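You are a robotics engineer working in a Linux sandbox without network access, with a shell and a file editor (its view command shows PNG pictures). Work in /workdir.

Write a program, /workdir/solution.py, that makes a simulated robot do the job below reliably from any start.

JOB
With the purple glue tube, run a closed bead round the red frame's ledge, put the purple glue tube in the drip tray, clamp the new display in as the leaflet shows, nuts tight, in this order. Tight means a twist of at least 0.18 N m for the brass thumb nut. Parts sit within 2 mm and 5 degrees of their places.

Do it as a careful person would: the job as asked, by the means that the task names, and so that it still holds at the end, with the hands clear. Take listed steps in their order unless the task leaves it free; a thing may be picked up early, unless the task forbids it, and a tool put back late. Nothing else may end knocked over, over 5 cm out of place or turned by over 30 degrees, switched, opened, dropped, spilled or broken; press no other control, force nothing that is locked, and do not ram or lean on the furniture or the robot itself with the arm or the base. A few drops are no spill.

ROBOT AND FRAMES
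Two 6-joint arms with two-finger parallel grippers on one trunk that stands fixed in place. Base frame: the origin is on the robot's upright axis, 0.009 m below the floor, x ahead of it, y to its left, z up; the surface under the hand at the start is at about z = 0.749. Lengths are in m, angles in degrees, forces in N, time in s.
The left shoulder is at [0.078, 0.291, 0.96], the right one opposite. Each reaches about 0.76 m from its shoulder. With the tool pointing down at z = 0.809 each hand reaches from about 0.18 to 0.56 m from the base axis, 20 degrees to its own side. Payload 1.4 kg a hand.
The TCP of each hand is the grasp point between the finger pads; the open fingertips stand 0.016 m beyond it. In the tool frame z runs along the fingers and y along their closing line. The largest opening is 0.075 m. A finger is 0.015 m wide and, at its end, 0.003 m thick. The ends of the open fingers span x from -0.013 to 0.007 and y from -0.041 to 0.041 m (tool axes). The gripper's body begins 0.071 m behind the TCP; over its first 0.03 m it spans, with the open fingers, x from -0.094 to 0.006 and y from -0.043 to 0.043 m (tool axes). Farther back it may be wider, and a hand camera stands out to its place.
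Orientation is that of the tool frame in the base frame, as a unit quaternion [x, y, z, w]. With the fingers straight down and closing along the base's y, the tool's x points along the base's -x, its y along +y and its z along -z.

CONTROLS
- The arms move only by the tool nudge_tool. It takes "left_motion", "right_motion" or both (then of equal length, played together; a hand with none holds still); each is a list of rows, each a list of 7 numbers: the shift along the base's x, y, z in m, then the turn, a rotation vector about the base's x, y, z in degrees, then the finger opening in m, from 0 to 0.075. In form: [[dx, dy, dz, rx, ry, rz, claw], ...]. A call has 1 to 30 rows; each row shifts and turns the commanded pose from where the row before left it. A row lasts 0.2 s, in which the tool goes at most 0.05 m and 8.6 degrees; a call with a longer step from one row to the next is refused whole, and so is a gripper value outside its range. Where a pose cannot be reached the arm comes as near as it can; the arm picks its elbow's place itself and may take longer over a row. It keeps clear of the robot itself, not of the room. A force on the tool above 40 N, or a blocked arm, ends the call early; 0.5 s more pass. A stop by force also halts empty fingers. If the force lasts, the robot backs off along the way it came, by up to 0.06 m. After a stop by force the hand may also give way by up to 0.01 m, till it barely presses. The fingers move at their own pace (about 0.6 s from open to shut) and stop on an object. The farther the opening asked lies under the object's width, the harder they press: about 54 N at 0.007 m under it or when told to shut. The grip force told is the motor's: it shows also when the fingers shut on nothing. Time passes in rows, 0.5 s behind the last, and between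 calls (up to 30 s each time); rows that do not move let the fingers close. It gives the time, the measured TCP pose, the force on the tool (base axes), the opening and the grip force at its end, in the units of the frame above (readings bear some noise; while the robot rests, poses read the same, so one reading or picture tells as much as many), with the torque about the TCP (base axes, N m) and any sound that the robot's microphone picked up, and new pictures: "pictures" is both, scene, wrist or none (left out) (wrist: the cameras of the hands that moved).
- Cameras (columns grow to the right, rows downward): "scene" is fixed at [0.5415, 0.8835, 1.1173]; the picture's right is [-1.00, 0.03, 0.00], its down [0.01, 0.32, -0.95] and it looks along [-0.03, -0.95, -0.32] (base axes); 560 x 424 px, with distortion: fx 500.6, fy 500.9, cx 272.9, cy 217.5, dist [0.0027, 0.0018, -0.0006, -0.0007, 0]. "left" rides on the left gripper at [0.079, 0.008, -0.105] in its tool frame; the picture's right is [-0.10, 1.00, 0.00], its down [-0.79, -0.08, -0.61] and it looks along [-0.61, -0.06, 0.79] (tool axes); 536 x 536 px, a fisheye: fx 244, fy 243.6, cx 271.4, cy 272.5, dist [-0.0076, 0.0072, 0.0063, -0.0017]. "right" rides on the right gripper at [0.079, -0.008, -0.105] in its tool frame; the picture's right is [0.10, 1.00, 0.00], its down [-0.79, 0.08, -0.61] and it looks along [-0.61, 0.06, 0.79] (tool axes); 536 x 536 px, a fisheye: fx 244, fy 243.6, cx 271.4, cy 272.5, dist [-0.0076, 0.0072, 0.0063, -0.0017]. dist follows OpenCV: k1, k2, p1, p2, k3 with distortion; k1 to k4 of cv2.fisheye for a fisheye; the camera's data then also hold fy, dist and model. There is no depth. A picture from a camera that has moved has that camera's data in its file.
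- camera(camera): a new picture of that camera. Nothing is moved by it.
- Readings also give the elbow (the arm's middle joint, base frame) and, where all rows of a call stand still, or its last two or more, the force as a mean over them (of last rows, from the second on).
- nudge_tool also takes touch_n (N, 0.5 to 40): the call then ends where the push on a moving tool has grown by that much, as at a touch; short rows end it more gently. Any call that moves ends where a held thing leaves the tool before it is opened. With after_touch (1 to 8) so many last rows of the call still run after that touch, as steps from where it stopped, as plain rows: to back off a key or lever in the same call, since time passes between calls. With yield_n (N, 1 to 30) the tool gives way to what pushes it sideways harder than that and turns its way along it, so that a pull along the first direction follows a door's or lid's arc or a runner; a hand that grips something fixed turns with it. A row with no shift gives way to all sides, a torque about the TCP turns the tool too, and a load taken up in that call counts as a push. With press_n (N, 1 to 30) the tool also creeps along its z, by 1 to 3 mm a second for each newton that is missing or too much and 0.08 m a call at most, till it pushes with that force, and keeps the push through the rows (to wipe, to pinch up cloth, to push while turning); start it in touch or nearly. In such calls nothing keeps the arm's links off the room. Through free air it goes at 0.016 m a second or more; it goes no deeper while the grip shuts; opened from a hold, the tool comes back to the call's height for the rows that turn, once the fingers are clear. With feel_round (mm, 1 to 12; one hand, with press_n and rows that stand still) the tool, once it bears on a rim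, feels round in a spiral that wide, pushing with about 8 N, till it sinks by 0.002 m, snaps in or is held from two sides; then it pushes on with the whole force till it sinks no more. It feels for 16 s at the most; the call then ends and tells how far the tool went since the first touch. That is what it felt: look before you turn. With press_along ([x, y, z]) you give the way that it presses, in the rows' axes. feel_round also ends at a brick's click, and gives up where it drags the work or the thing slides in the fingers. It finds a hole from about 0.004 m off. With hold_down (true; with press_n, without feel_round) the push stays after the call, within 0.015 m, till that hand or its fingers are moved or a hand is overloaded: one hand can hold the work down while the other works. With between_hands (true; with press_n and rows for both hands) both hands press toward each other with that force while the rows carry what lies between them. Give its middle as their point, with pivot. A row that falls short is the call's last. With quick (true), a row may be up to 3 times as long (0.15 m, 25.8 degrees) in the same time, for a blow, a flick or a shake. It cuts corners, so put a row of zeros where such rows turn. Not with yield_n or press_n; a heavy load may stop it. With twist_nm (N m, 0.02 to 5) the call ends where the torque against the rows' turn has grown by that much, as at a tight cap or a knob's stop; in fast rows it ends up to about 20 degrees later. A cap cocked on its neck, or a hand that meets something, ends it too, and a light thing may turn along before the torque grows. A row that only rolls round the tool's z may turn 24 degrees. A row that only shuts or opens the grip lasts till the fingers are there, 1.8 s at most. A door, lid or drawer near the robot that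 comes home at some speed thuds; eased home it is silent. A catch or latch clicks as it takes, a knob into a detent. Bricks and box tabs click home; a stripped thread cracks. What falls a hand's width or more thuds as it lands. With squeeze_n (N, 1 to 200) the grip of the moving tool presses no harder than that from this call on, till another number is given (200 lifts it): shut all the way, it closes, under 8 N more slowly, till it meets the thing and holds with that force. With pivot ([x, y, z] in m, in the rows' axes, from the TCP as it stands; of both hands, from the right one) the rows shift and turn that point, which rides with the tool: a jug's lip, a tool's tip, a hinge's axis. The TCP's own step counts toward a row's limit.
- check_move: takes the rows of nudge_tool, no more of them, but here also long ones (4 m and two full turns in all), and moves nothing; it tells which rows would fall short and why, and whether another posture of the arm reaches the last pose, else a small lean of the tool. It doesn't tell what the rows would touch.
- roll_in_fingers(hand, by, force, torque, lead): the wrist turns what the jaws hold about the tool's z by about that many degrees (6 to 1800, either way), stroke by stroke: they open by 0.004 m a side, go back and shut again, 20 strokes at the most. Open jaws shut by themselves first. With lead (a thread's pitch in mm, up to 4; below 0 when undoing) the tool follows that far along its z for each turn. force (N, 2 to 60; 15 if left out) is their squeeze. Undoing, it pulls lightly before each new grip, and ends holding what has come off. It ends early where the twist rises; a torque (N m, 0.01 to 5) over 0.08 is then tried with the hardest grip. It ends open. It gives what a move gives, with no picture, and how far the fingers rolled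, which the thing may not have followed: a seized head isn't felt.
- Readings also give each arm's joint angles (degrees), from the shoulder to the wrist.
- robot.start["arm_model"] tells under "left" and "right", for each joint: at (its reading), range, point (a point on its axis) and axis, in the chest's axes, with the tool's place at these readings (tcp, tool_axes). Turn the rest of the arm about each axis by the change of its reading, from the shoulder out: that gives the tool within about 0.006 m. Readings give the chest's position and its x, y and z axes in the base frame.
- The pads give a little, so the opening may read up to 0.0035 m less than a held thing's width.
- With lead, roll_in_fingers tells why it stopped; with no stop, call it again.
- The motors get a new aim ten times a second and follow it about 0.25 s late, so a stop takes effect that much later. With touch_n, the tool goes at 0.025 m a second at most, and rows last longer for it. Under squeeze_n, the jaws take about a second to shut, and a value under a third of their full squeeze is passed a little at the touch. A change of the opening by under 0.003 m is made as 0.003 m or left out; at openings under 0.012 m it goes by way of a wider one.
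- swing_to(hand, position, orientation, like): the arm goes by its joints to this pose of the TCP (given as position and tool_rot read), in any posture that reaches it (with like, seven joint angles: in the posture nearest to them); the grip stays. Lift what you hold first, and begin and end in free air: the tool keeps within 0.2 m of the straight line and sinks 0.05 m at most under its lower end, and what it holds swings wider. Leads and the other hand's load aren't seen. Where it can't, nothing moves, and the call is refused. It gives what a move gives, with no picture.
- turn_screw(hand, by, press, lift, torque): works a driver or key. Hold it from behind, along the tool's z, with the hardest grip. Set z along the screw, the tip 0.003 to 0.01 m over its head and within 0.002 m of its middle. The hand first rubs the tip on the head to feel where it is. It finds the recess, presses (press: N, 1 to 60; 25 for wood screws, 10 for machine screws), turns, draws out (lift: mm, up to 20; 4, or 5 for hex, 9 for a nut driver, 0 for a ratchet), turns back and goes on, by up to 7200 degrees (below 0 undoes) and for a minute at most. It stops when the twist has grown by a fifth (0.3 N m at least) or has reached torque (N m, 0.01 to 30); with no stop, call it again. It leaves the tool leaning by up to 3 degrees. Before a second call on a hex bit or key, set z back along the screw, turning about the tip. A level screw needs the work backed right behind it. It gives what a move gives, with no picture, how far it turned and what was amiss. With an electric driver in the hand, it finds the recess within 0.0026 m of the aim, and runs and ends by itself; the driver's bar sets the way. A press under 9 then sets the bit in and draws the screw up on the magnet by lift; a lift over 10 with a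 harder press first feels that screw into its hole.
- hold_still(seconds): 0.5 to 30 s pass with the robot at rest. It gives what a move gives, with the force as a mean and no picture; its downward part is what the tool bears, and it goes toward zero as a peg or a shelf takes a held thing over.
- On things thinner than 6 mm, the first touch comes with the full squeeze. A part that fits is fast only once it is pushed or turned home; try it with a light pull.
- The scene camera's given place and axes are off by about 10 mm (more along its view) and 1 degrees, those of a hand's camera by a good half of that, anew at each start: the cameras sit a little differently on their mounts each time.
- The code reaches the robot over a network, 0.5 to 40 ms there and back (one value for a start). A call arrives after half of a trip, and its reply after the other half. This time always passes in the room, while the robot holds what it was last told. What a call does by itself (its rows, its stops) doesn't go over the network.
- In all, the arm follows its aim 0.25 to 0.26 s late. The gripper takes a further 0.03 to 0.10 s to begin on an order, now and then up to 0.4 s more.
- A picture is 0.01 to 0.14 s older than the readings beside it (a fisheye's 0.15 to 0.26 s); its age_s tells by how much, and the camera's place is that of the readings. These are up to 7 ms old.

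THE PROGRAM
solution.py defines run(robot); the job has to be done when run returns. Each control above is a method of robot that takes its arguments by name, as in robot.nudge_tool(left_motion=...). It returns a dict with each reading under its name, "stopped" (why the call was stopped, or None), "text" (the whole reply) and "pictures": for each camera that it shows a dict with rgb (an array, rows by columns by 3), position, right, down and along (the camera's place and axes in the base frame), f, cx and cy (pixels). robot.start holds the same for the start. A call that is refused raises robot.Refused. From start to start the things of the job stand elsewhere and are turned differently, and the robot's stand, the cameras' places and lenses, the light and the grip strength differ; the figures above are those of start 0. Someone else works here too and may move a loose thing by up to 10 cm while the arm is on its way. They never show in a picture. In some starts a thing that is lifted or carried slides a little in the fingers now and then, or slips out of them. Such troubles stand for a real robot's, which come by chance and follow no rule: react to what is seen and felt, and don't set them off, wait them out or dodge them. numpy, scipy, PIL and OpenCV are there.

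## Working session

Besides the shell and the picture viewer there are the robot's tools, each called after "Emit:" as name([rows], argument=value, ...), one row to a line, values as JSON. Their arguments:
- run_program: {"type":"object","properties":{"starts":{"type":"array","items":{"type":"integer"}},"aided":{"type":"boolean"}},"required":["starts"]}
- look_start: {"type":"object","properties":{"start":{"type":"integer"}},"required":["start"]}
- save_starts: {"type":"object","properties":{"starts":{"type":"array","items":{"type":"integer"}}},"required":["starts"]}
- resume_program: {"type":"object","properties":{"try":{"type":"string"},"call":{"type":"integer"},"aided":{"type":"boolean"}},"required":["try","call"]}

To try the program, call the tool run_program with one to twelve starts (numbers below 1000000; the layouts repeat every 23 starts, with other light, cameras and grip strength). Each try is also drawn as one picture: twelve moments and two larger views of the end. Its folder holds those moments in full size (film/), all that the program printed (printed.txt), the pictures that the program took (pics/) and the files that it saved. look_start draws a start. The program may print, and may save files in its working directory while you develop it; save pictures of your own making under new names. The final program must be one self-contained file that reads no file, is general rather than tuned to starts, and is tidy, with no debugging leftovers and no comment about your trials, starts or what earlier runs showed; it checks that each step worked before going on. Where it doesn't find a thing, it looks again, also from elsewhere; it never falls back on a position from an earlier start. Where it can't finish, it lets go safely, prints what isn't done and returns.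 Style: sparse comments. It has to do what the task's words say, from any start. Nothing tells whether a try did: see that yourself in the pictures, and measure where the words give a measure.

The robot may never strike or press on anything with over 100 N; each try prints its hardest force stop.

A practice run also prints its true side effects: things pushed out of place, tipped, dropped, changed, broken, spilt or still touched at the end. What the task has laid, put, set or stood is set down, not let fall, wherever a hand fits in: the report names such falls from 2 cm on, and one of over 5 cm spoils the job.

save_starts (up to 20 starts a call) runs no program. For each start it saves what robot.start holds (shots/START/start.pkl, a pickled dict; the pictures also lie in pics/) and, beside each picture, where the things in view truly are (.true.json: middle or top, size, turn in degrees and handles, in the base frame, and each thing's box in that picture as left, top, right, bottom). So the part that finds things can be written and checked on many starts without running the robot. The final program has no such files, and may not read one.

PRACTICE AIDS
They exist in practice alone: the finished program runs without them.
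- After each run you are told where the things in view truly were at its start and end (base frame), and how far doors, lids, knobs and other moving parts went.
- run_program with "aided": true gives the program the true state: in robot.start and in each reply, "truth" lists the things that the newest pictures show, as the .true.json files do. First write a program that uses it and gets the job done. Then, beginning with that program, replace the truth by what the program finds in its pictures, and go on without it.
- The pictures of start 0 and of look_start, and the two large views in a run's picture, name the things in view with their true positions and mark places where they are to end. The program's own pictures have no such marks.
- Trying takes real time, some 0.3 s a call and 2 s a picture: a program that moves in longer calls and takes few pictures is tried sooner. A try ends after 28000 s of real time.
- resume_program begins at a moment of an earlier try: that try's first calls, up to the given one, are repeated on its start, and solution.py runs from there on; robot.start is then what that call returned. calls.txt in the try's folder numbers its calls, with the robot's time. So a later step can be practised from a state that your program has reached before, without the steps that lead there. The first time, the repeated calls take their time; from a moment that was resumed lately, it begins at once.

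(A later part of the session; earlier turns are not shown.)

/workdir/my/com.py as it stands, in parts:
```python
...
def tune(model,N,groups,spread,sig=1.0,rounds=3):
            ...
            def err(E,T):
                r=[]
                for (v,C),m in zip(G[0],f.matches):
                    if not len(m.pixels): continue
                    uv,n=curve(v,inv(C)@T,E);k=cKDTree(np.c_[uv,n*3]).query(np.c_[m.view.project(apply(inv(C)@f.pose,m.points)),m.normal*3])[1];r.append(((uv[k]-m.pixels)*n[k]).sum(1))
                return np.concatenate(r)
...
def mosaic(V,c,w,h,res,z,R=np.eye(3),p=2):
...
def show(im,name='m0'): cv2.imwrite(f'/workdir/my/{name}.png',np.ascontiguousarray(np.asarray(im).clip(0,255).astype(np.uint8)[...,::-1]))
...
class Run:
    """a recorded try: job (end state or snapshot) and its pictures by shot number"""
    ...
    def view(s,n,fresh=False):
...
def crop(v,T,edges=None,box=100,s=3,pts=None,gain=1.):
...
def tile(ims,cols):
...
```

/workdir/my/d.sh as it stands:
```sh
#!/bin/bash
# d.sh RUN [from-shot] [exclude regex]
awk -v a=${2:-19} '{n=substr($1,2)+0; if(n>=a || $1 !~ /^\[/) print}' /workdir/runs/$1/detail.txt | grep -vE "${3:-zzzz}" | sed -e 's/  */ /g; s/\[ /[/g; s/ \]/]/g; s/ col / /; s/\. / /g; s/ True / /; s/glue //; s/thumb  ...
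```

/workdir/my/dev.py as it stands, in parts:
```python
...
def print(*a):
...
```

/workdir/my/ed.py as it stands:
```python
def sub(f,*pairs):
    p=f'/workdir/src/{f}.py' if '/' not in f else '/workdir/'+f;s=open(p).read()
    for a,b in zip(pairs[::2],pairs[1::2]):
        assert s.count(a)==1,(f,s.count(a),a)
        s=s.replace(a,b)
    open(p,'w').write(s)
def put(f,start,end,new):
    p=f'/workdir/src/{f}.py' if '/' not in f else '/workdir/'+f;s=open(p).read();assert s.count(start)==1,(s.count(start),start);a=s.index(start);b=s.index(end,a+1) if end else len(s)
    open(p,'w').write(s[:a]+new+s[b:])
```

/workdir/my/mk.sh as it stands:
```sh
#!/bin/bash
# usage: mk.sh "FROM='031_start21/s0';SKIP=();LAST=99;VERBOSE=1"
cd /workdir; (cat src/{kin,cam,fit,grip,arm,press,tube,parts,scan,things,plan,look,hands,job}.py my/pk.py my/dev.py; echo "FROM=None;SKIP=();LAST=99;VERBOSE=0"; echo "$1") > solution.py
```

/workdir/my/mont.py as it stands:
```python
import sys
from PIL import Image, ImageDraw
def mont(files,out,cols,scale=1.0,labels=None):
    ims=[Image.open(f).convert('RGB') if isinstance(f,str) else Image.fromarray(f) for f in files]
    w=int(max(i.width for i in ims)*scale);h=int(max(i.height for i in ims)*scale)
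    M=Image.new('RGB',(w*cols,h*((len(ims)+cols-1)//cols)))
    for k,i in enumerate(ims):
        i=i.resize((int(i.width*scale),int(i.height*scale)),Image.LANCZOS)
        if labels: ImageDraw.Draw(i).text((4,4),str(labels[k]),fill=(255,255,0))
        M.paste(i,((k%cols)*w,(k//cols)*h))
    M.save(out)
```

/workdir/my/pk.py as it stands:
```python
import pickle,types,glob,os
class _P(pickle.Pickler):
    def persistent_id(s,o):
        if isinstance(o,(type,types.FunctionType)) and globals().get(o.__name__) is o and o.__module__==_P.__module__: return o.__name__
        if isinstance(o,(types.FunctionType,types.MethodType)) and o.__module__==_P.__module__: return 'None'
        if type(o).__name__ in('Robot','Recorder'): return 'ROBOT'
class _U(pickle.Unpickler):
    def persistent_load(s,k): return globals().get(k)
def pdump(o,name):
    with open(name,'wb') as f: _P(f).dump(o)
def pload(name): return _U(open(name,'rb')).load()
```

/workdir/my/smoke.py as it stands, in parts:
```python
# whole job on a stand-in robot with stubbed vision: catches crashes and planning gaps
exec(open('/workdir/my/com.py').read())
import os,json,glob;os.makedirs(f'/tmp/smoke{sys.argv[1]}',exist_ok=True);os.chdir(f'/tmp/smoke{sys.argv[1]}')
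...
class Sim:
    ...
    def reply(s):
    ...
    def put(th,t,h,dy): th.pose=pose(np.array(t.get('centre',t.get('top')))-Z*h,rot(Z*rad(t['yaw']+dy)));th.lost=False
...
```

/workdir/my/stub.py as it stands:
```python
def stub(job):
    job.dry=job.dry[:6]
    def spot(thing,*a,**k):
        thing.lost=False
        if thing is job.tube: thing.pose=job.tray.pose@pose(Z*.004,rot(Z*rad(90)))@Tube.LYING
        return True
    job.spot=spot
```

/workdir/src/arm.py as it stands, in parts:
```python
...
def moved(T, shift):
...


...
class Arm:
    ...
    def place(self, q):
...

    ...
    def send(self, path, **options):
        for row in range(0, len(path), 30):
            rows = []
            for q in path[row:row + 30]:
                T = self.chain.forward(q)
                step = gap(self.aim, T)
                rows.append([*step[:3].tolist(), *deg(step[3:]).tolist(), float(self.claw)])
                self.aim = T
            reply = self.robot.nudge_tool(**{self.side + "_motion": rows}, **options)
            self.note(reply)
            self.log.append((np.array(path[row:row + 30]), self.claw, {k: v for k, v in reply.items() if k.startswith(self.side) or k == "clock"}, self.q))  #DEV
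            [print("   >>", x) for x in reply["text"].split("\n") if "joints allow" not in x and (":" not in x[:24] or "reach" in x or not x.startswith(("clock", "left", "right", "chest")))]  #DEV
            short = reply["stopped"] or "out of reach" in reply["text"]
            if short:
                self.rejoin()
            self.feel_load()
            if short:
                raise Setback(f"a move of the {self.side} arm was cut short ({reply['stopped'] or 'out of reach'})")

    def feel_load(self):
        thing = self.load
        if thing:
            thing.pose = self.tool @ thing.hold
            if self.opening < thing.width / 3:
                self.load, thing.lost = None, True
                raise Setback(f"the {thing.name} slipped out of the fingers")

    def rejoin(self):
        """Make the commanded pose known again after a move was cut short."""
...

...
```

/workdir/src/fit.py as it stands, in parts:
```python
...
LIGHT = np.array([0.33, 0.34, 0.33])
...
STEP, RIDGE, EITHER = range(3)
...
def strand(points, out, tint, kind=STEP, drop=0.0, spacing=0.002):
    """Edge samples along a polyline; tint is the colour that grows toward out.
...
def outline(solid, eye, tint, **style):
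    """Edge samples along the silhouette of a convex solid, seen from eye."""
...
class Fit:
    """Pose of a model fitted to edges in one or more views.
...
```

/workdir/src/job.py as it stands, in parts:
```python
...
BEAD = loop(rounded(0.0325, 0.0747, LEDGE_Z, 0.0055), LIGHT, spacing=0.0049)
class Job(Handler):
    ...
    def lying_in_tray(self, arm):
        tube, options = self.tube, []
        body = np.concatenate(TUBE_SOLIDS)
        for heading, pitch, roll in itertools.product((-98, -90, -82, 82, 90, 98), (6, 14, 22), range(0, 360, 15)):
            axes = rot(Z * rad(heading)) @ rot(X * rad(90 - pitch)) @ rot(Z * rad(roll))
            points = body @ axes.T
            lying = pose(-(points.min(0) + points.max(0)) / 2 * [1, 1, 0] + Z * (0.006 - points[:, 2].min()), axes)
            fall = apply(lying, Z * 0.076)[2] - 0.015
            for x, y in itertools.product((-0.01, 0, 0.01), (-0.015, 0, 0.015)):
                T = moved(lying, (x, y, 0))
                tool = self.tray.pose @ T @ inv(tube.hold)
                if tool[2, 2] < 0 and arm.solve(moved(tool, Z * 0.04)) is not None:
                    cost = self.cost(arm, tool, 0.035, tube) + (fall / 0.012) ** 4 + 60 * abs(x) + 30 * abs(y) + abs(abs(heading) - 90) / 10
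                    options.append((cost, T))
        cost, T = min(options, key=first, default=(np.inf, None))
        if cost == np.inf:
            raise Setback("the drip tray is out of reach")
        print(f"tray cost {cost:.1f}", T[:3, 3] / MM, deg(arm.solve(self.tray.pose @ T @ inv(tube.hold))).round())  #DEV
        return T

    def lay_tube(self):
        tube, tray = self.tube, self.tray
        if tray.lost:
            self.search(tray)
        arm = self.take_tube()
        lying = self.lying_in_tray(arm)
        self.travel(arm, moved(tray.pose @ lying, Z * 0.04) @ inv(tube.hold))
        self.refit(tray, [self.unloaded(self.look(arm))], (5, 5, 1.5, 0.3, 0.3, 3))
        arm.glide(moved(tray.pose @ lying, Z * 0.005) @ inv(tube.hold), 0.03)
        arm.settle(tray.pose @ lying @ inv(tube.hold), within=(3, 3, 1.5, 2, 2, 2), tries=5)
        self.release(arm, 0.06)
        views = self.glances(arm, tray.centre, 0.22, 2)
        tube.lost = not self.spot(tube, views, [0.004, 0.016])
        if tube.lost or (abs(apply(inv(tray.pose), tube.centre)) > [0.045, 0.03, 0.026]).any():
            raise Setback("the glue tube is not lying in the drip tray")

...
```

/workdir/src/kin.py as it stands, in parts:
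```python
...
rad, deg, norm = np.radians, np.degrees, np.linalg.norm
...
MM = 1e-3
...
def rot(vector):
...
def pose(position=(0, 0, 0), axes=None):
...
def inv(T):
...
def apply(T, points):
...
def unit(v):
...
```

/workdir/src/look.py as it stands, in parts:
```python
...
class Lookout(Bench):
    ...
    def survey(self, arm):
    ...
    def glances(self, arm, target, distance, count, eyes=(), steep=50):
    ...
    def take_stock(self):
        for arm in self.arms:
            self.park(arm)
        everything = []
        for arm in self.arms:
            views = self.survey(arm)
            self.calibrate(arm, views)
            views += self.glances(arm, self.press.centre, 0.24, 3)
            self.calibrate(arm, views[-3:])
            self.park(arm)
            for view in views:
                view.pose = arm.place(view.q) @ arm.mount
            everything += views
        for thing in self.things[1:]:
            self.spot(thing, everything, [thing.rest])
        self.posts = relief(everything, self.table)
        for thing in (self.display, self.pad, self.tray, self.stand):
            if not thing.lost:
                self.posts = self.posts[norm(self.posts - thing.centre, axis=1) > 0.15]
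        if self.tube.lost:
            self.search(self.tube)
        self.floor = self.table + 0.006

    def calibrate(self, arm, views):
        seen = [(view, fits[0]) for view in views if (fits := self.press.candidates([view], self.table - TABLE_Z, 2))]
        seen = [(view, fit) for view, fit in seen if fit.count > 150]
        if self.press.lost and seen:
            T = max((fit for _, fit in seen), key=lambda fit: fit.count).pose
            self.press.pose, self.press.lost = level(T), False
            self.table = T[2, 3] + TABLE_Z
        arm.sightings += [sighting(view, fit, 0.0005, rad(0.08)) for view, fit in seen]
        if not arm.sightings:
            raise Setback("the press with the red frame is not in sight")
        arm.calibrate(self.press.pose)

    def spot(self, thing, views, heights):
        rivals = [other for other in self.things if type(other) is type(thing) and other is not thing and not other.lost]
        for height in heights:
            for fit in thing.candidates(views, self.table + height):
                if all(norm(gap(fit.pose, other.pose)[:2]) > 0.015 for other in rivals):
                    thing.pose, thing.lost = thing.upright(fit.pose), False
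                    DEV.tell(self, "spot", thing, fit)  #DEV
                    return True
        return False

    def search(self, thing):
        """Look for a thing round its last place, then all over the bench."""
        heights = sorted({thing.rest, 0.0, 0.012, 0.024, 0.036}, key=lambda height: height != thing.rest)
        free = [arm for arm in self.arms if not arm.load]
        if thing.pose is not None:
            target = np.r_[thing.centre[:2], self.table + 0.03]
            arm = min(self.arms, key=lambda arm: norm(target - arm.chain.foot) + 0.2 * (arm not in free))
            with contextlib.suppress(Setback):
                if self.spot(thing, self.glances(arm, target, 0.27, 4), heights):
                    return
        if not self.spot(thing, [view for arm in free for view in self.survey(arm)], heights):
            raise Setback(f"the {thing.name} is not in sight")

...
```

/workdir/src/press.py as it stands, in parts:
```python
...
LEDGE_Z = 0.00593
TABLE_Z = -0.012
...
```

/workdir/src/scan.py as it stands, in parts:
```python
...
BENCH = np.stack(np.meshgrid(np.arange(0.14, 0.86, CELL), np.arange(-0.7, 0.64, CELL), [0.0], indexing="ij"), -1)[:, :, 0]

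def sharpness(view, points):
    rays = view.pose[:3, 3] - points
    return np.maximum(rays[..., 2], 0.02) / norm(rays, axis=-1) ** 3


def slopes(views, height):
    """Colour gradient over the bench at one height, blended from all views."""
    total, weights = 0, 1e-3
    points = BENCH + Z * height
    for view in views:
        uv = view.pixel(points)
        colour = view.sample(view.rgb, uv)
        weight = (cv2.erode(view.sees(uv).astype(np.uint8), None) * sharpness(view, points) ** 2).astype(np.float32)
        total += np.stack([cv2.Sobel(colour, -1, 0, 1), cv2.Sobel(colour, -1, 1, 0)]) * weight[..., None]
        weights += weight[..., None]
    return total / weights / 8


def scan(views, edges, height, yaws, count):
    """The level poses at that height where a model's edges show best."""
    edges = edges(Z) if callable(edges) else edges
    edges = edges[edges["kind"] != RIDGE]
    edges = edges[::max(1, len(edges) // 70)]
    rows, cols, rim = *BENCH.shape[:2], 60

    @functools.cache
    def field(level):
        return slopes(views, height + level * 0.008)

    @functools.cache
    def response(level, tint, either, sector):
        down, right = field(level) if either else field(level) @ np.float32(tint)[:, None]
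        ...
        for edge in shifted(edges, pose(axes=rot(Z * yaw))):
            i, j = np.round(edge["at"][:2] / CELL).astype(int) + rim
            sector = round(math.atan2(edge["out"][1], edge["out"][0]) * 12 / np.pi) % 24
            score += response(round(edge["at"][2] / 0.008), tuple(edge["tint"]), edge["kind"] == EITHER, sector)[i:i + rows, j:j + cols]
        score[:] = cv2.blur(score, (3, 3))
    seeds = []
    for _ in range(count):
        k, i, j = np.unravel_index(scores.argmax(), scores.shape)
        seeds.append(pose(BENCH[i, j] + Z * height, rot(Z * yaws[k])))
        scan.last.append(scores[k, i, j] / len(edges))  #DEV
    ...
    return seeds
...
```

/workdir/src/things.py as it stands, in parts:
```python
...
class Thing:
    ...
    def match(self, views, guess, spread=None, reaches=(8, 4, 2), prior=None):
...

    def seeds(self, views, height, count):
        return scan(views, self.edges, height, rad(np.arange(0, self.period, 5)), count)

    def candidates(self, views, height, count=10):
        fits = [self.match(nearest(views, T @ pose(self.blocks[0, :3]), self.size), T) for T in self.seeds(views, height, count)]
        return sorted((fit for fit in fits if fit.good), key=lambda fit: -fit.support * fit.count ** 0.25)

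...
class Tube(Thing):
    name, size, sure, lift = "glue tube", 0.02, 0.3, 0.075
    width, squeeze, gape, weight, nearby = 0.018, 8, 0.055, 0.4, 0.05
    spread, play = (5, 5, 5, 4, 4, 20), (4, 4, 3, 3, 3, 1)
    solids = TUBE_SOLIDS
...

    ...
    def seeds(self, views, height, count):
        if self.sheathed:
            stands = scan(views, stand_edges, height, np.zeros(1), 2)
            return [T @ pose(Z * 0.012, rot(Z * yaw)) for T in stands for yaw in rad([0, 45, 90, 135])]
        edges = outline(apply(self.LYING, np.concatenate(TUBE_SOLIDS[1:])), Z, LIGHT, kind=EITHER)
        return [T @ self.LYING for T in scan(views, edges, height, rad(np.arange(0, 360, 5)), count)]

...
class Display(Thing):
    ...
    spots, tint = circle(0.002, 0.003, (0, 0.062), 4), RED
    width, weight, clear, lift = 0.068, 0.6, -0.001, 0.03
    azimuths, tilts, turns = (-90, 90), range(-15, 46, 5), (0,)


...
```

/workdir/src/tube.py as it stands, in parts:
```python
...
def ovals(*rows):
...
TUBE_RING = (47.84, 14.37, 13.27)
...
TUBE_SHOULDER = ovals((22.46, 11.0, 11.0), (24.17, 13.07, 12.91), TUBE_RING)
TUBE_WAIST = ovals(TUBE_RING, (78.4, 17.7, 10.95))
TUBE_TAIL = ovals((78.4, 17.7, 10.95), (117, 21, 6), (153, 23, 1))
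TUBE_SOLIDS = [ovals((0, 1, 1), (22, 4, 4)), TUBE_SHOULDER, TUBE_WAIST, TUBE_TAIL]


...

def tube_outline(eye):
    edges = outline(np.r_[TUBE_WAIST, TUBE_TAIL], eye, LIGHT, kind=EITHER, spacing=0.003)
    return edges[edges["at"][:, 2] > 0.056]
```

```bash
cd /workdir/my; cat > lg.py <<'E'
from com import *
R=Run(sys.argv[1]);j=R.job;a=j.arms[int(sys.argv[2])];t0,t1=map(float,sys.argv[3:5]);s=a.side;np.set_printoptions(precision=1)
for l in a.log:
    if isinstance(l[0],str):
        if 't' in dir() and t0<=t<=t1: print('  look',l[4])
    else:
        r=l[2];t=r['clock']
        if t0<=t<=t1: print(t,len(l[0]),'op %.1f'%(r[s+'_opening']*1000),r[s+'_finger_force'],apply(inv(j.press.pose),a.place(l[3])[:3,3])*1000,'F',r[s+'_contact_force'],'M',r[s+'_moment'] if len(sys.argv)>5 else '','P'*(len(l)>4))
E
python3 lg.py 035_start16 0 208 240; ls ../runs/035_start16/film
```

```text
209.8 4 op 74.7 0.0 [-66.3 232.7  20.8] F [-0.6, 1.2, 0.3] M  P
211.1 4 op 74.7 0.1 [-64.6 232.   22.4] F [0.0, -0.1, -0.9] M  P
212.4 4 op 74.7 0.0 [-64.7 232.4  18.9] F [1.2, 0.0, 0.3] M  P
213.7 4 op 74.7 0.1 [-65.7 232.8  14.4] F [-1.0, 0.6, -1.1] M  P
214.8 3 op 67.3 8.8 [-65.7 232.8  14.2] F [0.9, -0.4, 0.0] M  
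215.9 3 op 67.3 8.6 [-65.7 232.8  14.2] F [-0.6, 1.1, 0.4] M  
216.9 2 op 67.3 8.4 [-65.7 232.8  14.2] F [-0.7, -0.3, -0.7] M  
219.4 10 op 67.3 8.6 [-64.  232.2  44.5] F [-0.7, -0.9, -2.7] M  
221.2 5 op 67.3 9.2 [-62.7 231.9  69. ] F [0.1, -0.5, -2.1] M  
225.4 16 op 45.1 0.0 [-0.  -1.3 70.6] F [-0.5, 0.8, 0.3] M  
227.2 2 op 20.7 0.1 [ 1.6 -2.4 71.5] F [-5.4, 4.5, 1.2] M  
228.3 3 op 34.8 0.1 [ 2.6 -3.  72. ] F [0.1, 0.6, 0.4] M  
230.6 9 op 34.8 0.1 [  2.4  -2.2 108.6] F [-0.2, 0.0, -2.3] M  
00_0s.png
01_12s.png
02_33s.png
03_46s.png
04_65s.png
05_79s.png
06_111s.png
07_126s.png
08_152s.png
09_169s.png
10_206s.png
11_231s.png
```

```bash
cd /workdir/my; cat > t50.py <<'E'
from com import *
ims=[]
for s,ns in ((16,(23,24)),(3,(30,31))):
    R=Run(f'035_start{s}');j=R.job;V=[R.view(n) for n in ns];th=j.tube
    C=th.candidates(V,j.table+.004)
    for f in C[:5]: print(s,f.count,round(f.support,2),apply(inv(j.tray.pose)@f.pose,Z*.076)*1000)
    ims+=[crop(v,C[0].pose,th.edges,260,1) for v in V]+[crop(v,j.tray.pose,None,260,1) for v in V]
show(tile(ims,4))
E
python3 t50.py
```

```text
16 236 0.62 [-11.57  18.63  14.57]
16 167 0.52 [-45.73  23.19  19.36]
16 105 0.54 [-148.93  107.27   20.34]
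16 158 0.46 [-30.77  22.02  17.26]
16 139 0.42 [45.84 22.92 17.82]
3 146 0.69 [-552.34  -82.65   12.39]
3 94 0.49 [-456.87  -45.45   15.24]
3 118 0.42 [-5.64 21.27 17.13]
3 147 0.38 [ 31.77 -51.51   5.56]
3 95 0.34 [-25.2   28.29  18.17]
```

View /workdir/my/m0.png

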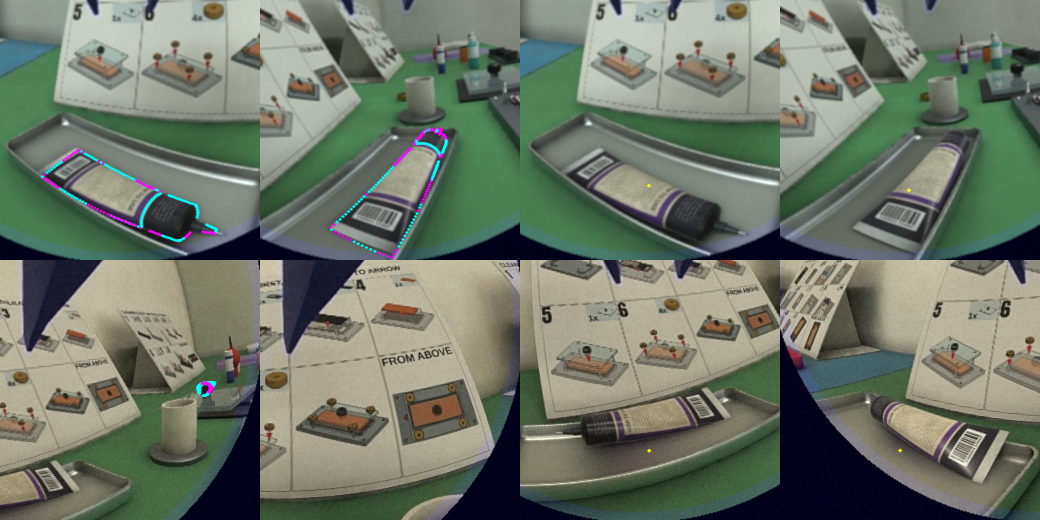

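```bash
cd /workdir/my; python3 - <<'E'
from ed import *
sub('my/com.py',"for (v,C),m in zip(G[0],f.matches):\n","for v,m in zip(G[0],f.matches):\n                    C=v.pose\n")
E
cat > t50.py <<'E'
from com import *
G=[]
for r,ns in (('032_start21',(19,20,21)),('032_start16',(19,20,21)),('035_start16',(19,20,21)),('035_start21',(19,20,21,22,23,24)),('035_start3',(19,20,21,22,23,24,25))):
    R=Run(r);j=Run(r,'s0').job;V=[R.view(n) for n in ns];th=j.tube;T=th.match(V,th.pose,(4,4,1,1,1,20)).pose
    G+=[[[v],Fit([v],th.edges,T,(1,2,1,1,1,1),(8,4,2)).pose] for v in V]
def model(P):
    S=ovals(TUBE_RING,(P.z1,P.a1,P.b1),(117,P.a2,P.b2),(P.z3,P.a3,P.b3),(153,P.a3,P.b3))
    def E(eye):
        e=outline(S[:96+32],eye,LIGHT,kind=EITHER,spacing=.003);e=e[(e['at'][:,2]>.056)&(e['at'][:,2]<P.z3*MM-1e-4)]
        c=outline(S[96:],eye,LIGHT,kind=EITHER,spacing=.003);c=c[c['at'][:,2]>P.z3*MM+1e-4]
        s=np.sign(eye[1]);band=strand(np.array([[-20,s*P.b3,P.z4],[20,s*P.b3,P.z4]])*MM,Z,LIGHT,spacing=.003)
        return np.concatenate([e,c,band[:99*(abs(unit(eye-Z*.145)[1])>.3)]])
    return E
E=tune(model,dict(z1=78.4,a1=17.7,b1=10.95,a2=21,b2=6,z3=145,a3=23,b3=1,z4=144),G,(1,1,.7,.7,.7,2),1.5,5)
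show(tile([crop(g[0][0],g[1],E,200,1) for g in G[:15]],5))
E
python3 t50.py
```

```text
tune 0 1807 0.3235735949191291
tune 1 1844 0.29855709983880546
tune 2 1851 0.29219889265176185
tune 3 1851 0.27717158039796
tune 4 1851 0.26738172538549815
z1=79.10, a1=17.40, b1=10.67, a2=20.73, b2=5.58, z3=143.27, a3=22.84, b3=0.73, z4=145.38 
 sig [1.11 0.13 0.13 0.11 0.06 0.15 0.07 0.06 0.07]
```

View /workdir/my/m0.png

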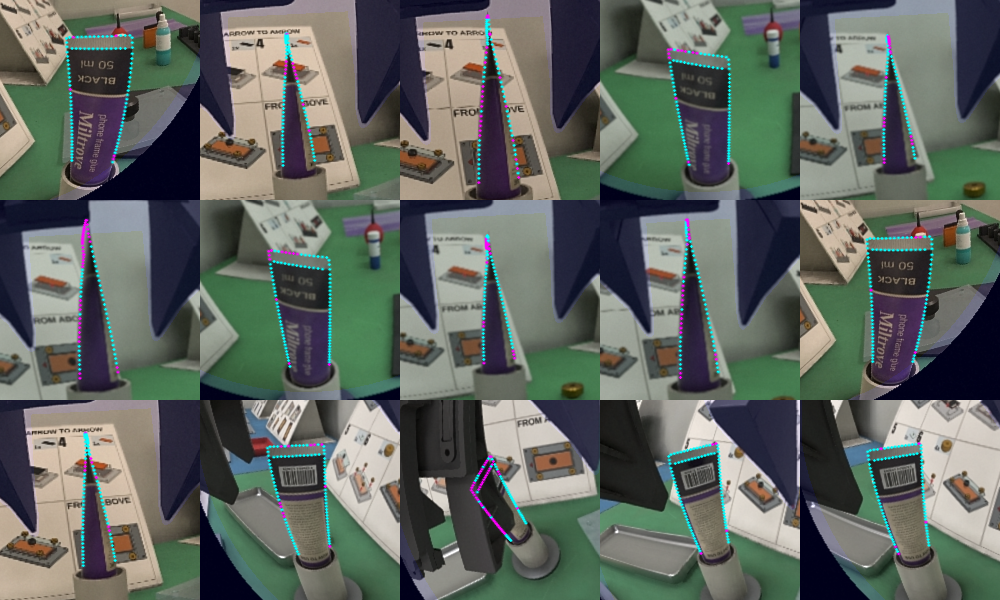

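```bash
cd /workdir/my; python3 - <<'E'
from ed import *
sub('tube',"""TUBE_TAIL = ovals((78.4, 17.7, 10.95), (117, 21, 6), (153, 23, 1))
TUBE_SOLIDS = [ovals((0, 1, 1), (22, 4, 4)), TUBE_SHOULDER, TUBE_WAIST, TUBE_TAIL]
""","""TUBE_BODY = ovals(TUBE_RING, (79.1, 17.4, 10.67), (117, 20.73, 5.58), (143.3, 22.84, 0.73))
TUBE_CRIMP = ovals((143.3, 22.84, 0.73), (153, 22.84, 0.73))
TUBE_SOLIDS = [ovals((0, 1, 1), (22, 4, 4)), TUBE_SHOULDER, TUBE_BODY, TUBE_CRIMP]
""")
put('tube',"def tube_outline",None,'''def tube_outline(eye):
    body, crimp = (outline(solid, eye, LIGHT, kind=EITHER, spacing=0.003) for solid in (TUBE_BODY, TUBE_CRIMP))
    band = strand([[-0.02, 0, 0.1454], [0.02, 0, 0.1454]], Z, LIGHT, spacing=0.003)
    return np.concatenate([body[abs(body["at"][:, 2] - 0.0995) < 0.0435], crimp[crimp["at"][:, 2] > 0.1435],
                           band[abs(unit(eye - band["at"])[:, 1]) > 0.3]])
''')
sub('scan',"""def sharpness(""","""def around(point, reach):
    inside = abs(BENCH - np.clip(point, BENCH[0, 0], BENCH[-1, -1])) < reach
    return BENCH[np.ix_(inside[:, 0, 0], inside[0, :, 1])]


def sharpness(""","def slopes(views, height):","def slopes(views, points):","""over the bench at one height,""","over a level grid,","    points = BENCH + Z * height\n","",
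"def scan(views, edges, height, yaws, count):","def scan(views, edges, ground, yaws, count):","The level poses at that height where","The poses on a level grid where","*BENCH.shape[:2], 60","*ground.shape[:2], 60","slopes(views, height + level * 0.008)","slopes(views, ground + Z * level * 0.008)","pose(BENCH[i, j] + Z * height,","pose(ground[i, j],")
sub('things',"""    def seeds(self, views, height, count):
        return scan(views, self.edges, height,""","""    def seeds(self, views, ground, count):
        return scan(views, self.edges, ground,""","def candidates(self, views, height, count=10)","def candidates(self, views, ground, count=10)","self.seeds(views, height, count)]","self.seeds(views, ground, count)]",
"""    def seeds(self, views, height, count):
        if""","""    def seeds(self, views, ground, count):
        if""","stand_edges, height, np","stand_edges, ground, np","scan(views, edges, height, rad","scan(views, edges, ground, rad",
"""    width, squeeze, gape, weight, nearby = 0.018, 8, 0.055, 0.4, 0.05
""","""    width, squeeze, gape, weight = 0.018, 8, 0.055, 0.4
    nearby = np.array([0.1, 1, 0.2, 1, 0.2, 0.5])
""",'"glue tube", 0.02, 0.3, 0.075','"glue tube", 0.02, 0.4, 0.075',
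"    width, weight, clear, lift = 0.068, 0.6, -0.001, 0.03","    width, squeeze, weight, clear, lift = 0.068, 30, 0.6, -0.001, 0.03")
sub('look',"self.spot(thing, everything, [thing.rest])","self.spot(thing, everything, BENCH, [thing.rest])","candidates([view], self.table - TABLE_Z, 2)","candidates([view], BENCH + Z * (self.table - TABLE_Z), 2)",
"def spot(self, thing, views, heights):","def spot(self, thing, views, region, heights):","thing.candidates(views, self.table + height)","thing.candidates(views, region + Z * (self.table + height))",
"self.glances(arm, target, 0.27, 4), heights)","self.glances(arm, target, 0.27, 4), around(target, 0.18), heights)","for view in self.survey(arm)], heights)","for view in self.survey(arm)], BENCH, heights)")
sub('job',"self.spot(tube, views, [0.004, 0.016])","self.spot(tube, views, around(tray.centre, 0.07), [0.004, 0.016])",
"""            for x, y in itertools.product((-0.01, 0, 0.01), (-0.015, 0, 0.015)):
                T = moved(lying, (x, y, 0))
""","""            edgewise = math.asin(axes[2, 0])
            for x in (-0.012, 0, 0.012):
                T = moved(lying, (x, -0.011 * edgewise * np.sign(axes[1, 0]), 0))
""","+ 60 * abs(x) + 30 * abs(y) +","+ 60 * abs(x) + (edgewise / 1.1) ** 6 +")
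sub('arm',"if self.opening < thing.width / 3:","""if self.opening < thing.width - 0.009 or "left the tool" in str(self.reply["stopped"]):""","""            if short:
                self.rejoin()
            self.feel_load()
            if short:
""","""            try:
                self.feel_load()
            finally:
                if short:
                    self.rejoin()
            if short:
""")
E
python3 smoke.py 21 3 16 | cut -c1-100;  grep -E "tray cost" /tmp/smoke21/detail.txt; cd ..;  my/mk.sh "SKIP=() if START==21 else (1,);LAST=1 if START==21 else 7;DEV.tries=3"
```

```text
21 88 118 184 242 307 370 544 606 777 834 1007 1074 1248 1308 cpu 27
3 92 114 171 231 303 369 541 594 773 828 1014 1083 1253 1306 cpu 20
16 92 121 173 229 290 356 530 590 761 820 990 1050 1220 1280 cpu 22
[19] tray cost 3.7 [76.1  8.3 12.8] [ -4.  45.  27. -27. -10. -95.]
[150] tray cost 4.1 [-75.5   5.6  12.7] [-13.  77. -38.   0.  32.  71.]
[284] tray cost 3.7 [-76.1   8.3  12.8] [-35.  65. -21.  14.  34.  64.]
```

Emit:
run_program(starts=[21,16,3], aided=true)

```text
start 21: the program ran to its end; ended at 1086 s after 1089 calls; force stops 0; side effects: dp glue is still touched; picture: runs/036_start21/film.png
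truly, at the start (base frame, m): purple glue tube middle [0.571, -0.009, 0.827], turned -19.0 degrees; red frame middle [0.411, 0.048, 0.754], turned -179.0 degrees; drip top [0.555, 0.175, 0.742], turned -73.0 degrees; new display middle [0.298, 0.295, 0.752], turned 179.0 degrees; rubber press pad middle [0.403, 0.293, 0.755], turned -91.0 degrees; clear press plate middle [0.541, -0.16, 0.768], turned 13.0 degrees; brass thumb nut middle [0.346, -0.326, 0.745], turned 74.0 degrees; brass thumb nut middle [0.286, -0.042, 0.745], turned 67.0 degrees; brass thumb nut middle [0.272, -0.234, 0.745], turned 43.0 degrees; brass thumb nut middle [0.314, 0.129, 0.745], turned 165.0 degrees; clamp rest middle [0.443, -0.187, 0.745], turned -93.0 degrees; display rest middle [0.348, 0.294, 0.745], turned -91.0 degrees; drip tray middle [0.555, 0.175, 0.747], turned -73.0 degrees; glue stand middle [0.571, -0.009, 0.769], turned -109.0 degrees; teal mister middle [0.448, -0.417, 0.793], turned -89.0 degrees; blue swab tube middle [0.548, -0.4, 0.779], turned -89.0 degrees
truly, at the end (base frame, m): purple glue tube middle [0.435, 0.114, 0.886], turned -58.0 degrees; red frame middle [0.41, 0.048, 0.754], turned -179.0 degrees; drip top [0.555, 0.175, 0.742], turned -73.0 degrees; new display middle [0.298, 0.295, 0.752], turned 179.0 degrees; rubber press pad middle [0.403, 0.293, 0.755], turned -91.0 degrees; clear press plate middle [0.541, -0.16, 0.768], turned 13.0 degrees; brass thumb nut middle [0.346, -0.326, 0.745], turned 74.0 degrees; brass thumb nut middle [0.286, -0.042, 0.745], turned 67.0 degrees; brass thumb nut middle [0.272, -0.234, 0.745], turned 43.0 degrees; brass thumb nut middle [0.314, 0.129, 0.745], turned 165.0 degrees; glue stand middle [0.571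, -0.009, 0.769], turned -109.0 degrees; drip tray middle [0.555, 0.175, 0.747], turned -73.0 degrees; display rest middle [0.348, 0.294, 0.745], turned -91.0 degrees; leaflet middle [0.775, 0.076, 0.871], turned -97.0 degrees; clamp rest middle [0.443, -0.187, 0.745], turned -93.0 degrees; blue swab tube middle [0.548, -0.4, 0.779], turned -89.0 degrees
0:95.1 1:1086.5 pics 251 cpu 61

start 16: the program ran to its end; ended at 195 s after 122 calls; force stops 0; side effects: none; picture: runs/036_start16/film.png
truly, at the start (base frame, m): purple glue tube middle [0.556, -0.089, 0.828], turned -22.0 degrees; red frame middle [0.392, 0.015, 0.754], turned 175.0 degrees; drip top [0.592, 0.101, 0.743], turned -109.0 degrees; new display middle [0.347, 0.254, 0.752], turned -176.0 degrees; rubber press pad middle [0.452, 0.261, 0.756], turned -86.0 degrees; clear press plate middle [0.397, -0.209, 0.769], turned -99.0 degrees; brass thumb nut middle [0.308, -0.059, 0.749], turned -27.0 degrees; brass thumb nut middle [0.338, -0.347, 0.746], turned 145.0 degrees; brass thumb nut middle [0.586, -0.194, 0.746], turned 139.0 degrees; brass thumb nut middle [0.278, -0.181, 0.752], turned 30.0 degrees; clamp rest middle [0.343, -0.201, 0.745], turned -99.0 degrees; display rest middle [0.397, 0.258, 0.745], turned -86.0 degrees; glue stand middle [0.556, -0.089, 0.77], turned -112.0 degrees; teal mister middle [0.378, -0.451, 0.793], turned -95.0 degrees; blue swab tube middle [0.479, -0.445, 0.78], turned -95.0 degrees; drip tray middle [0.592, 0.101, 0.748], turned -109.0 degrees
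truly, at the end (base frame, m): purple glue tube middle [0.611, 0.093, 0.76], turned -112.0 degrees; red frame middle [0.392, 0.015, 0.754], turned 175.0 degrees; drip top [0.592, 0.101, 0.743], turned -109.0 degrees; new display middle [0.347, 0.254, 0.752], turned -176.0 degrees; rubber press pad middle [0.452, 0.261, 0.756], turned -86.0 degrees; clear press plate middle [0.397, -0.209, 0.769], turned -99.0 degrees; brass thumb nut middle [0.308, -0.059, 0.749], turned -27.0 degrees; brass thumb nut middle [0.338, -0.347, 0.746], turned 145.0 degrees; brass thumb nut middle [0.586, -0.194, 0.746], turned 139.0 degrees; brass thumb nut middle [0.278, -0.181, 0.752], turned 30.0 degrees; drip tray middle [0.592, 0.101, 0.748], turned -109.0 degrees; teal mister middle [0.378, -0.451, 0.793], turned -95.0 degrees; yellow lens brush middle [0.361, -0.53, 0.791], turned -95.0 degrees; glue stand middle [0.556, -0.089, 0.77], turned -112.0 degrees; cleaning caddy middle [0.251, -0.519, 0.756], turned -95.0 degrees; leaflet middle [0.781, 0.008, 0.871], turned -94.0 degrees
Not done: the glue tube into the drip tray
0:92.5 2:194.8 pics 28 cpu 18

start 3: the program ran to its end; ended at 165 s after 105 calls; force stops 0; side effects: none; picture: runs/036_start3/film.png
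truly, at the start (base frame, m): purple glue tube middle [0.665, 0.082, 0.837], turned -24.0 degrees; red frame middle [0.531, 0.088, 0.763], turned -177.0 degrees; drip top [0.713, 0.29, 0.752], turned -96.0 degrees; new display middle [0.428, 0.31, 0.761], turned -168.0 degrees; rubber press pad middle [0.531, 0.332, 0.765], turned -78.0 degrees; clear press plate middle [0.692, -0.13, 0.774], turned -16.0 degrees; brass thumb nut middle [0.407, 0.129, 0.755], turned -9.0 degrees; brass thumb nut middle [0.407, -0.213, 0.755], turned -142.0 degrees; brass thumb nut middle [0.426, -0.004, 0.755], turned 71.0 degrees; brass thumb nut middle [0.418, -0.307, 0.755], turned -141.0 degrees; cleaning caddy middle [0.465, -0.46, 0.765], turned -87.0 degrees; display rest middle [0.477, 0.321, 0.754], turned -78.0 degrees; yellow lens brush middle [0.575, -0.456, 0.8], turned -87.0 degrees; teal mister middle [0.582, -0.375, 0.802], turned -87.0 degrees; orange squeegee middle [0.588, -0.53, 0.779], turned -67.0 degrees; glue stand middle [0.665, 0.082, 0.779], turned -114.0 degrees
truly, at the end (base frame, m): purple glue tube middle [0.741, 0.288, 0.769], turned -174.0 degrees; red frame middle [0.531, 0.088, 0.763], turned -177.0 degrees; drip top [0.713, 0.29, 0.752], turned -96.0 degrees; new display middle [0.428, 0.31, 0.761], turned -168.0 degrees; rubber press pad middle [0.531, 0.332, 0.765], turned -78.0 degrees; clear press plate middle [0.692, -0.13, 0.774], turned -16.0 degrees; brass thumb nut middle [0.407, 0.129, 0.755], turned -9.0 degrees; brass thumb nut middle [0.407, -0.213, 0.755], turned -142.0 degrees; brass thumb nut middle [0.426, -0.004, 0.755], turned 71.0 degrees; brass thumb nut middle [0.418, -0.307, 0.755], turned -141.0 degrees; glue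 stand middle [0.665, 0.082, 0.779], turned -114.0 degrees; leaflet middle [0.897, 0.154, 0.88], turned -89.0 degrees; drip tray middle [0.713, 0.29, 0.757], turned -96.0 degrees; cleaning caddy middle [0.465, -0.46, 0.765], turned -87.0 degrees; display rest middle [0.477, 0.321, 0.754], turned -78.0 degrees; clamp rest middle [0.557, -0.146, 0.754], turned -87.0 degrees
Not done: the glue tube into the drip tray
0:84.6 2:165.1 pics 24 cpu 15
```

```bash
cd /workdir; for s in 16 3; do my/d.sh 036_start$s; echo; done; my/d.sh 036_start21 19 "anchor|frame|align|measure|dose"; cd my; cat > t50.py <<'E'
from com import *
ims=[]
for s,ns in ((16,(22,23,24)),(3,(22,23,24))):
    R=Run(f'036_start{s}');j=R.job;V=[R.view(n) for n in ns];th=j.tube
    ims+=[crop(V[0],V[0].load if V[0].load is not None else th.pose,th.edges,300,1)]+[crop(v,j.tray.pose,None,300,1) for v in V[1:]]
show(tile(ims,3))
R=Run('036_start21');j=R.job;P=j.press.pose
show(np.vstack([mosaic([R.view(n)],P[:3,3],.18,.095,.00018,P[2,3]+LEDGE_Z,P[:3,:3])*1.5 for n in (250,251)]),'m1')
E
python3 t50.py
```

```text
[19] refit tube 99 0.88 d [0.7 1.5 -1.1 0.3 0.4 -2.8] at [175.6 -87.9 0.6 -0.8 0.3 162.2] ERR [2.5 1.8 -0.9]
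[20] refit tube 74 0.73 d [-0.3 -0.8 -0.1 -0.1 0.1 -2.3] at [175.4 -88.8 0.5 -0.7 0.5 160.] ERR [2.4 1.1 -1.]
[20] refit tube 165 0.77 d [0.3 0.6 -0.3 0.3 -0 2.2] at [175.6 -88.2 0.2 -0.6 0.1 162.1] ERR [2.6 1.3 -1.3]
[21] refit tube 60 0.61 d [-0.2 -0.5 0 -0.1 0.1 -0.] at [175.4 -88.7 0.2 -0.6 0.3 162.1] ERR [2.5 0.9 -1.3]
[21] gripped tube 0.0189 4.7
[21] tray cost 3.7 [76.1 -8.3 12.8] [-35 63 -16 7 35 65.]
[22] refit drip tray 62 1.00 d [2 -0.5 -1.9 -0.1 0.3 -0.3] at [193.6 104.4 -12.6 -1.8 -1.5 75.9] ERR [1.6 1.4 -1.6]
[24] Setback: the tube is not lying in the drip tray.
[28] spot tube 408 0.49 d [0 0 0 0 0 0.] at [230 174.2 8.3 97.1 4.4 -14.4] ERR [9.3 2.1 -10.8]
[28] Setback: no hand can get at the tube.
[28] Setback: no hand can get at the tube.
[28] == step 2 the tube into the drip tray False 194.8 cpu 18
[28] Not done: the tube into the drip tray

[19] refit tube 105 0.93 d [0.7 0.3 -1 -0.7 -0.1 2.3] at [134 -11.1 0.6 -0.6 -0 -25.4] ERR [0.6 2.7 -0.9]
[20] refit tube 73 0.72 d [-1 -2.5 0 0.5 -0.2 -2.7] at [132.8 -13.5 0.7 -0.1 -0.2 -28.2] ERR [-0.8 -0.3 -0.8]
[20] refit tube 123 0.57 d [-0 1.5 1.7 0.1 -0.9 1.] at [132.9 -12 2.4 0.1 -1.1 -27.2] ERR [-2 1.2 0.9]
[21] refit tube 55 0.57 d [0.2 0.3 -0 -0.1 0 -0.3] at [133.1 -11.7 2.4 0.1 -1.1 -27.5] ERR [-1.8 1.5 0.9]
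[21] gripped tube 0.0189 5.3
[21] tray cost 3.7 [75.5 -5.6 12.7] [-13 72 -28 -9 31 70.]
[22] refit drip tray 72 0.99 d [4.1 0.6 -3 -0.1 0.4 -0.4] at [194.4 193.6 -13.5 -1.1 -1 80.9] ERR [1.9 1.4 -2.5]
[24] spot tube 167 0.40 d [0 0 0 0 0 0.] at [214.9 105.5 12.6 0.5 123.8 113.4] ERR [6.9 -7.9 -3.1]
[24] Setback: the tube is not lying in the drip tray.
[24] Setback: no hand can get at the tube.
[24] Setback: no hand can get at the tube.
[24] == step 2 the tube into the drip tray False 165.1 cpu 15
[24] Not done: the tube into the drip tray

[19] refit tube 109 0.96 d [0.3 -0.8 0.1 -0.2 -1.1 7.9] at [159.4 -60.7 1.4 -0.8 0.9 160.6] ERR [-0.2 0.1 0.9]
[20] refit tube 75 0.74 d [0.9 2.2 -0 0.6 -0.2 -1.1] at [160.2 -58.4 1.3 -0.9 -0 159.5] ERR [0.4 1.5 0.8]
[20] refit tube 184 0.85 d [-0.5 -0 0.3 -0.1 0 -0.6] at [159.7 -58.5 1.6 -0.9 0.1 159.] ERR [-0.1 1.5 1.1]
[21] refit tube 62 0.63 d [-0.7 -1.7 -0 -0.5 0.2 0.] at [159 -60.3 1.6 -0.8 0.8 159.] ERR [-0.5 0.4 1.1]
[21] gripped tube 0.0190 5.3
[129] >> left hand out of reach, approached as far as the arm can: row 2 (row 2: the arm would meet the other arm; short by 0.004 m and 1.0 degrees)
[129] Setback: a move of the left arm was cut short (out of reach).
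[251] == step 1 the bead of 1086.5 cpu 60
```

View /workdir/my/m0.png

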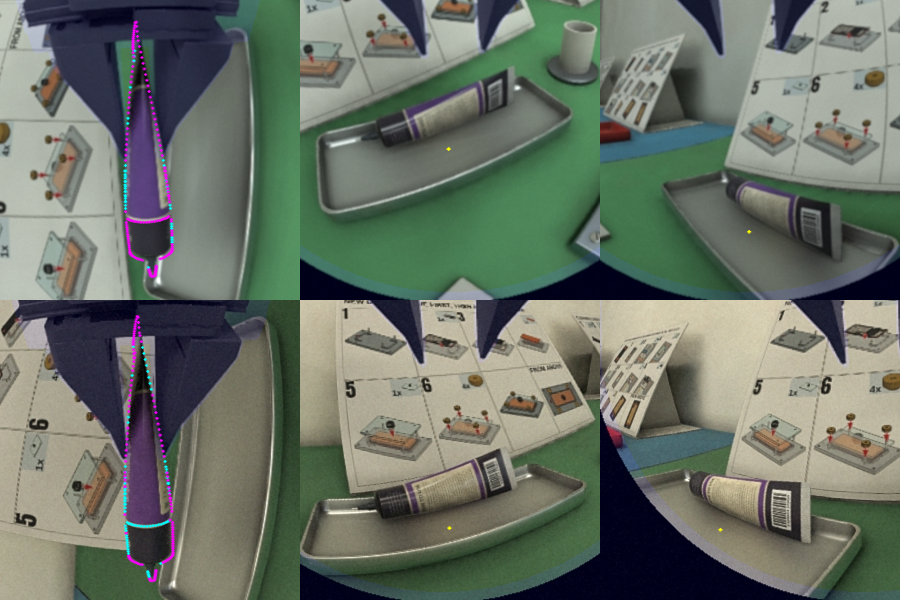

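View /workdir/my/m1.png

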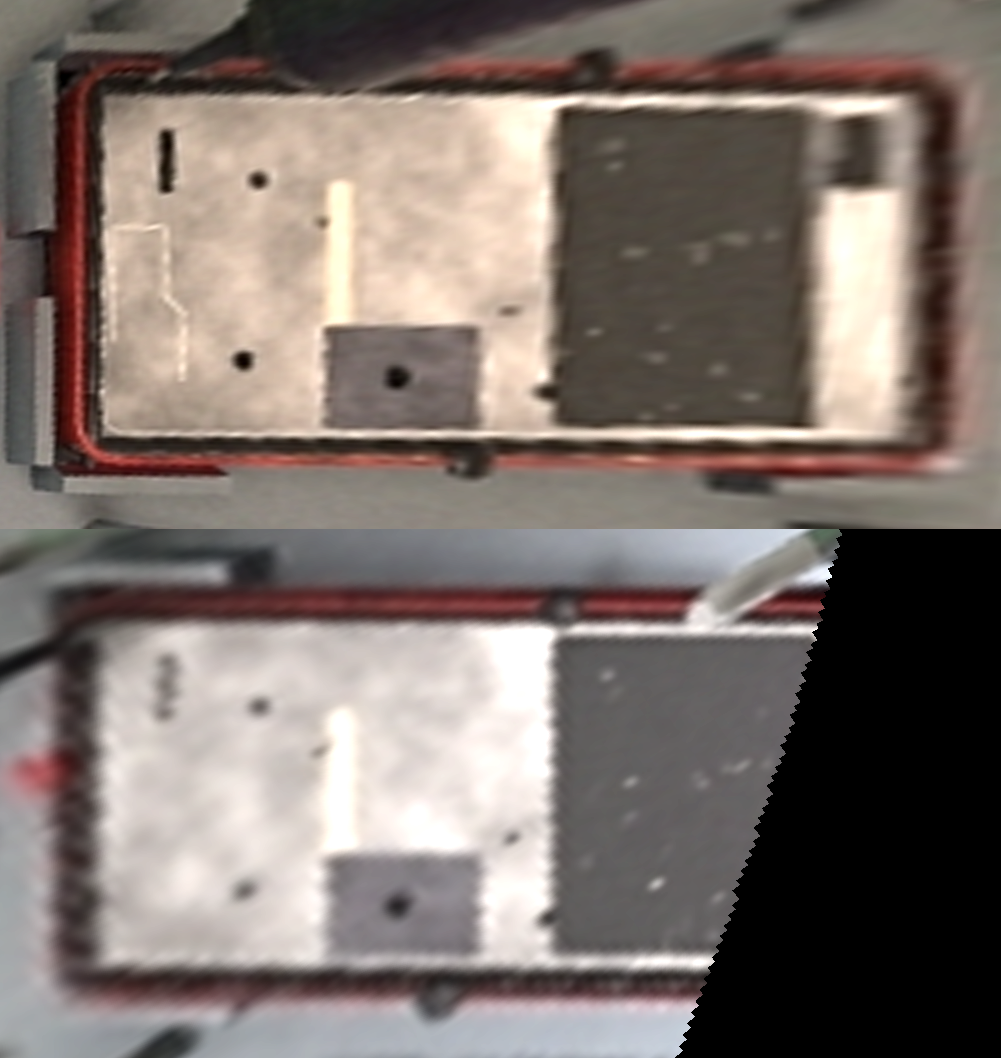

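```bash
cd /workdir/my; cat > bd.py <<'E'
# bead statistics of a run
from com import *
import re
for name in sys.argv[1:]:
    L=open(f'/workdir/runs/{name}/detail.txt').read().split('\n');rows=[];n=0
    for l in L:
        if 'measure glue' in l: at=np.array(re.search(r' at \[(.*?)\]',l)[1].split(),float);n+=1
        if '] frame' in l: fr=np.array(re.search(r'\[([^\[]*?)\]$',l)[1].split(),float)
        if '] dose' in l:
            w=l.split();k=int(w[2]);p=apply(inv(pose([*fr[:2],0],rot(Z*rad(fr[2])))),at[:3])-BEAD['at'][k]*1000
            rows.append([k,int(w[0][1:-1]),n,p@BEAD['out'][k],p@BEAD['along'][k],p[2],float(w[3]),float(w[4])*1000,*fr]);n=0
    r=np.array(rows);print(name,len(r),'measures %.2f'%r[:,2].mean(),'out,along,z,force,open: mean',r[:,3:8].mean(0),'sd',r[:,3:8].std(0),'max',abs(r[:,3:6]).max(0),'frame',r[-1,8:])
    if len(sys.argv)==2: np.set_printoptions(precision=1);print(r[[*range(24,31),*range(65,72)]])
E
python3 bd.py 036_start21
```

```text
036_start21 86 measures 1.34 out,along,z,force,open: mean [ 0.06 -0.25  1.95 21.38 17.  ] sd [0.44 0.63 0.31 0.38 0.  ] max [0.97 1.55 2.67] frame [-0.4 -0.3 -0.2]
[[ 24.   81.    1.   -0.1  -0.7   1.8  21.2  17.    0.    0.   -0.1]
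 [ 25.   83.    1.    0.   -1.    2.   21.2  17.    0.    0.   -0.1]
 [ 26.   85.    1.   -0.1   0.2   2.2  20.8  17.    0.    0.   -0.1]
 [ 27.   89.    2.   -0.6  -0.8   2.1  21.4  17.    0.    0.   -0.1]
 [ 28.   91.    1.    0.6   0.3   2.   21.3  17.    0.    0.   -0.1]
 [ 29.   93.    1.    0.2   0.5   2.2  21.3  17.    0.    0.1  -0.1]
 [ 30.   95.    1.   -0.3   0.2   2.6  21.4  17.    0.    0.1  -0.1]
 [ 65.  207.    1.    0.7  -0.2   2.   21.8  17.   -0.2   0.1  -0.3]
 [ 66.  209.    1.    0.5   0.    2.   21.6  17.   -0.3   0.1  -0.3]
 [ 67.  213.    2.    0.    0.    1.9  21.3  17.   -0.3   0.1  -0.3]
 [ 68.  215.    1.    0.1  -0.2   2.1  20.3  17.   -0.3   0.1  -0.3]
 [ 69.  217.    1.    0.3  -0.    2.1  22.   17.   -0.3   0.1  -0.3]
 [ 70.  219.    1.   -0.6  -1.1   1.4  21.5  17.   -0.3   0.1  -0.3]
 [ 71.  221.    1.    0.9  -0.2   2.4  21.2  17.   -0.3   0.1  -0.3]]
```

```bash
cd /workdir/my; my_() { :; }; cat > t50.py <<'E'
from com import *
R=Run('036_start21');j=R.job;P=j.press.pose;ims=[]
for ns,c in (((84,86,88,90,92),(-.033,.005,.006)),((208,210,212,214,216),(.033,-.017,.006))):
    ims+=[crop(R.view(n),P@pose(c),None,40,5,gain=1.6) for n in ns]
show(tile(ims,5))
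E
python3 t50.py; ./d.sh 036_start21 85 "frame|right" | sed -n 1,9p;  ./d.sh 036_start21 209 "frame|right" | sed -n 1,9p
```

```text
[85] measure tube 189 0.70 d [-0.1 -0.4 0.1 -0.3 0.1 0.6] at [-32.4 11.1 8.1 4.6 3.8 99.8] ERR [-0.6 0.6 -0.7]
[85] align [-0 0.1 -0.3 0 0.4 -0.]
[85] dose 26 20.8 0.017
[86] anchor left 383 0.88 [-0.1 -0.4 0.3]
[87] measure tube 196 0.72 d [-0.1 -0.1 0 -0 0.1 0.6] at [-33.4 6.5 8.2 4.7 3.7 100.6] ERR [-0.6 0.8 -0.6]
[87] align [1.1 -0.1 -0.5 -0.1 0.4 -0.2]
[88] anchor left 395 0.90 [0 0.1 0.1]
[89] measure tube 189 0.69 d [0.1 0.1 -0 0.2 -0 0.6] at [-31.9 7.2 8 4.5 3 100.9] ERR [0.2 0.1 0.2]
[89] align [-0.6 -0.4 -0.2 -0.3 0.6 -0.3]
[209] measure tube 208 0.71 d [-0.2 0.4 -0.1 0.4 0.2 0.1] at [32.6 -25.9 7.9 -4.4 -2.6 118.5] ERR [-0.6 0.5 0.2]
[209] align [-0.5 0.1 -0 -0.1 -0.9 0.3]
[209] dose 66 21.6 0.017
[210] anchor left 338 0.96 [0.1 0.1 0.]
[211] measure tube 219 0.72 d [0.7 -1.3 0.1 -1 -0.5 -0.4] at [33.3 -22 8 -5.7 -2.8 119.] ERR [-0.2 0 0.2]
[211] align [-1.3 0.6 -0.2 0.1 -0.4 0.2]
[212] anchor left 337 0.97 [0 -0.1 0.2]
[213] measure tube 211 0.71 d [-0.3 0.4 -0.1 0.4 0.2 0.] at [32.1 -21 7.8 -5.4 -2.9 117.6] ERR [-0.4 0.8 -0.]
[213] align [0 -0 0.1 -0 -0.4 0.5]
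```

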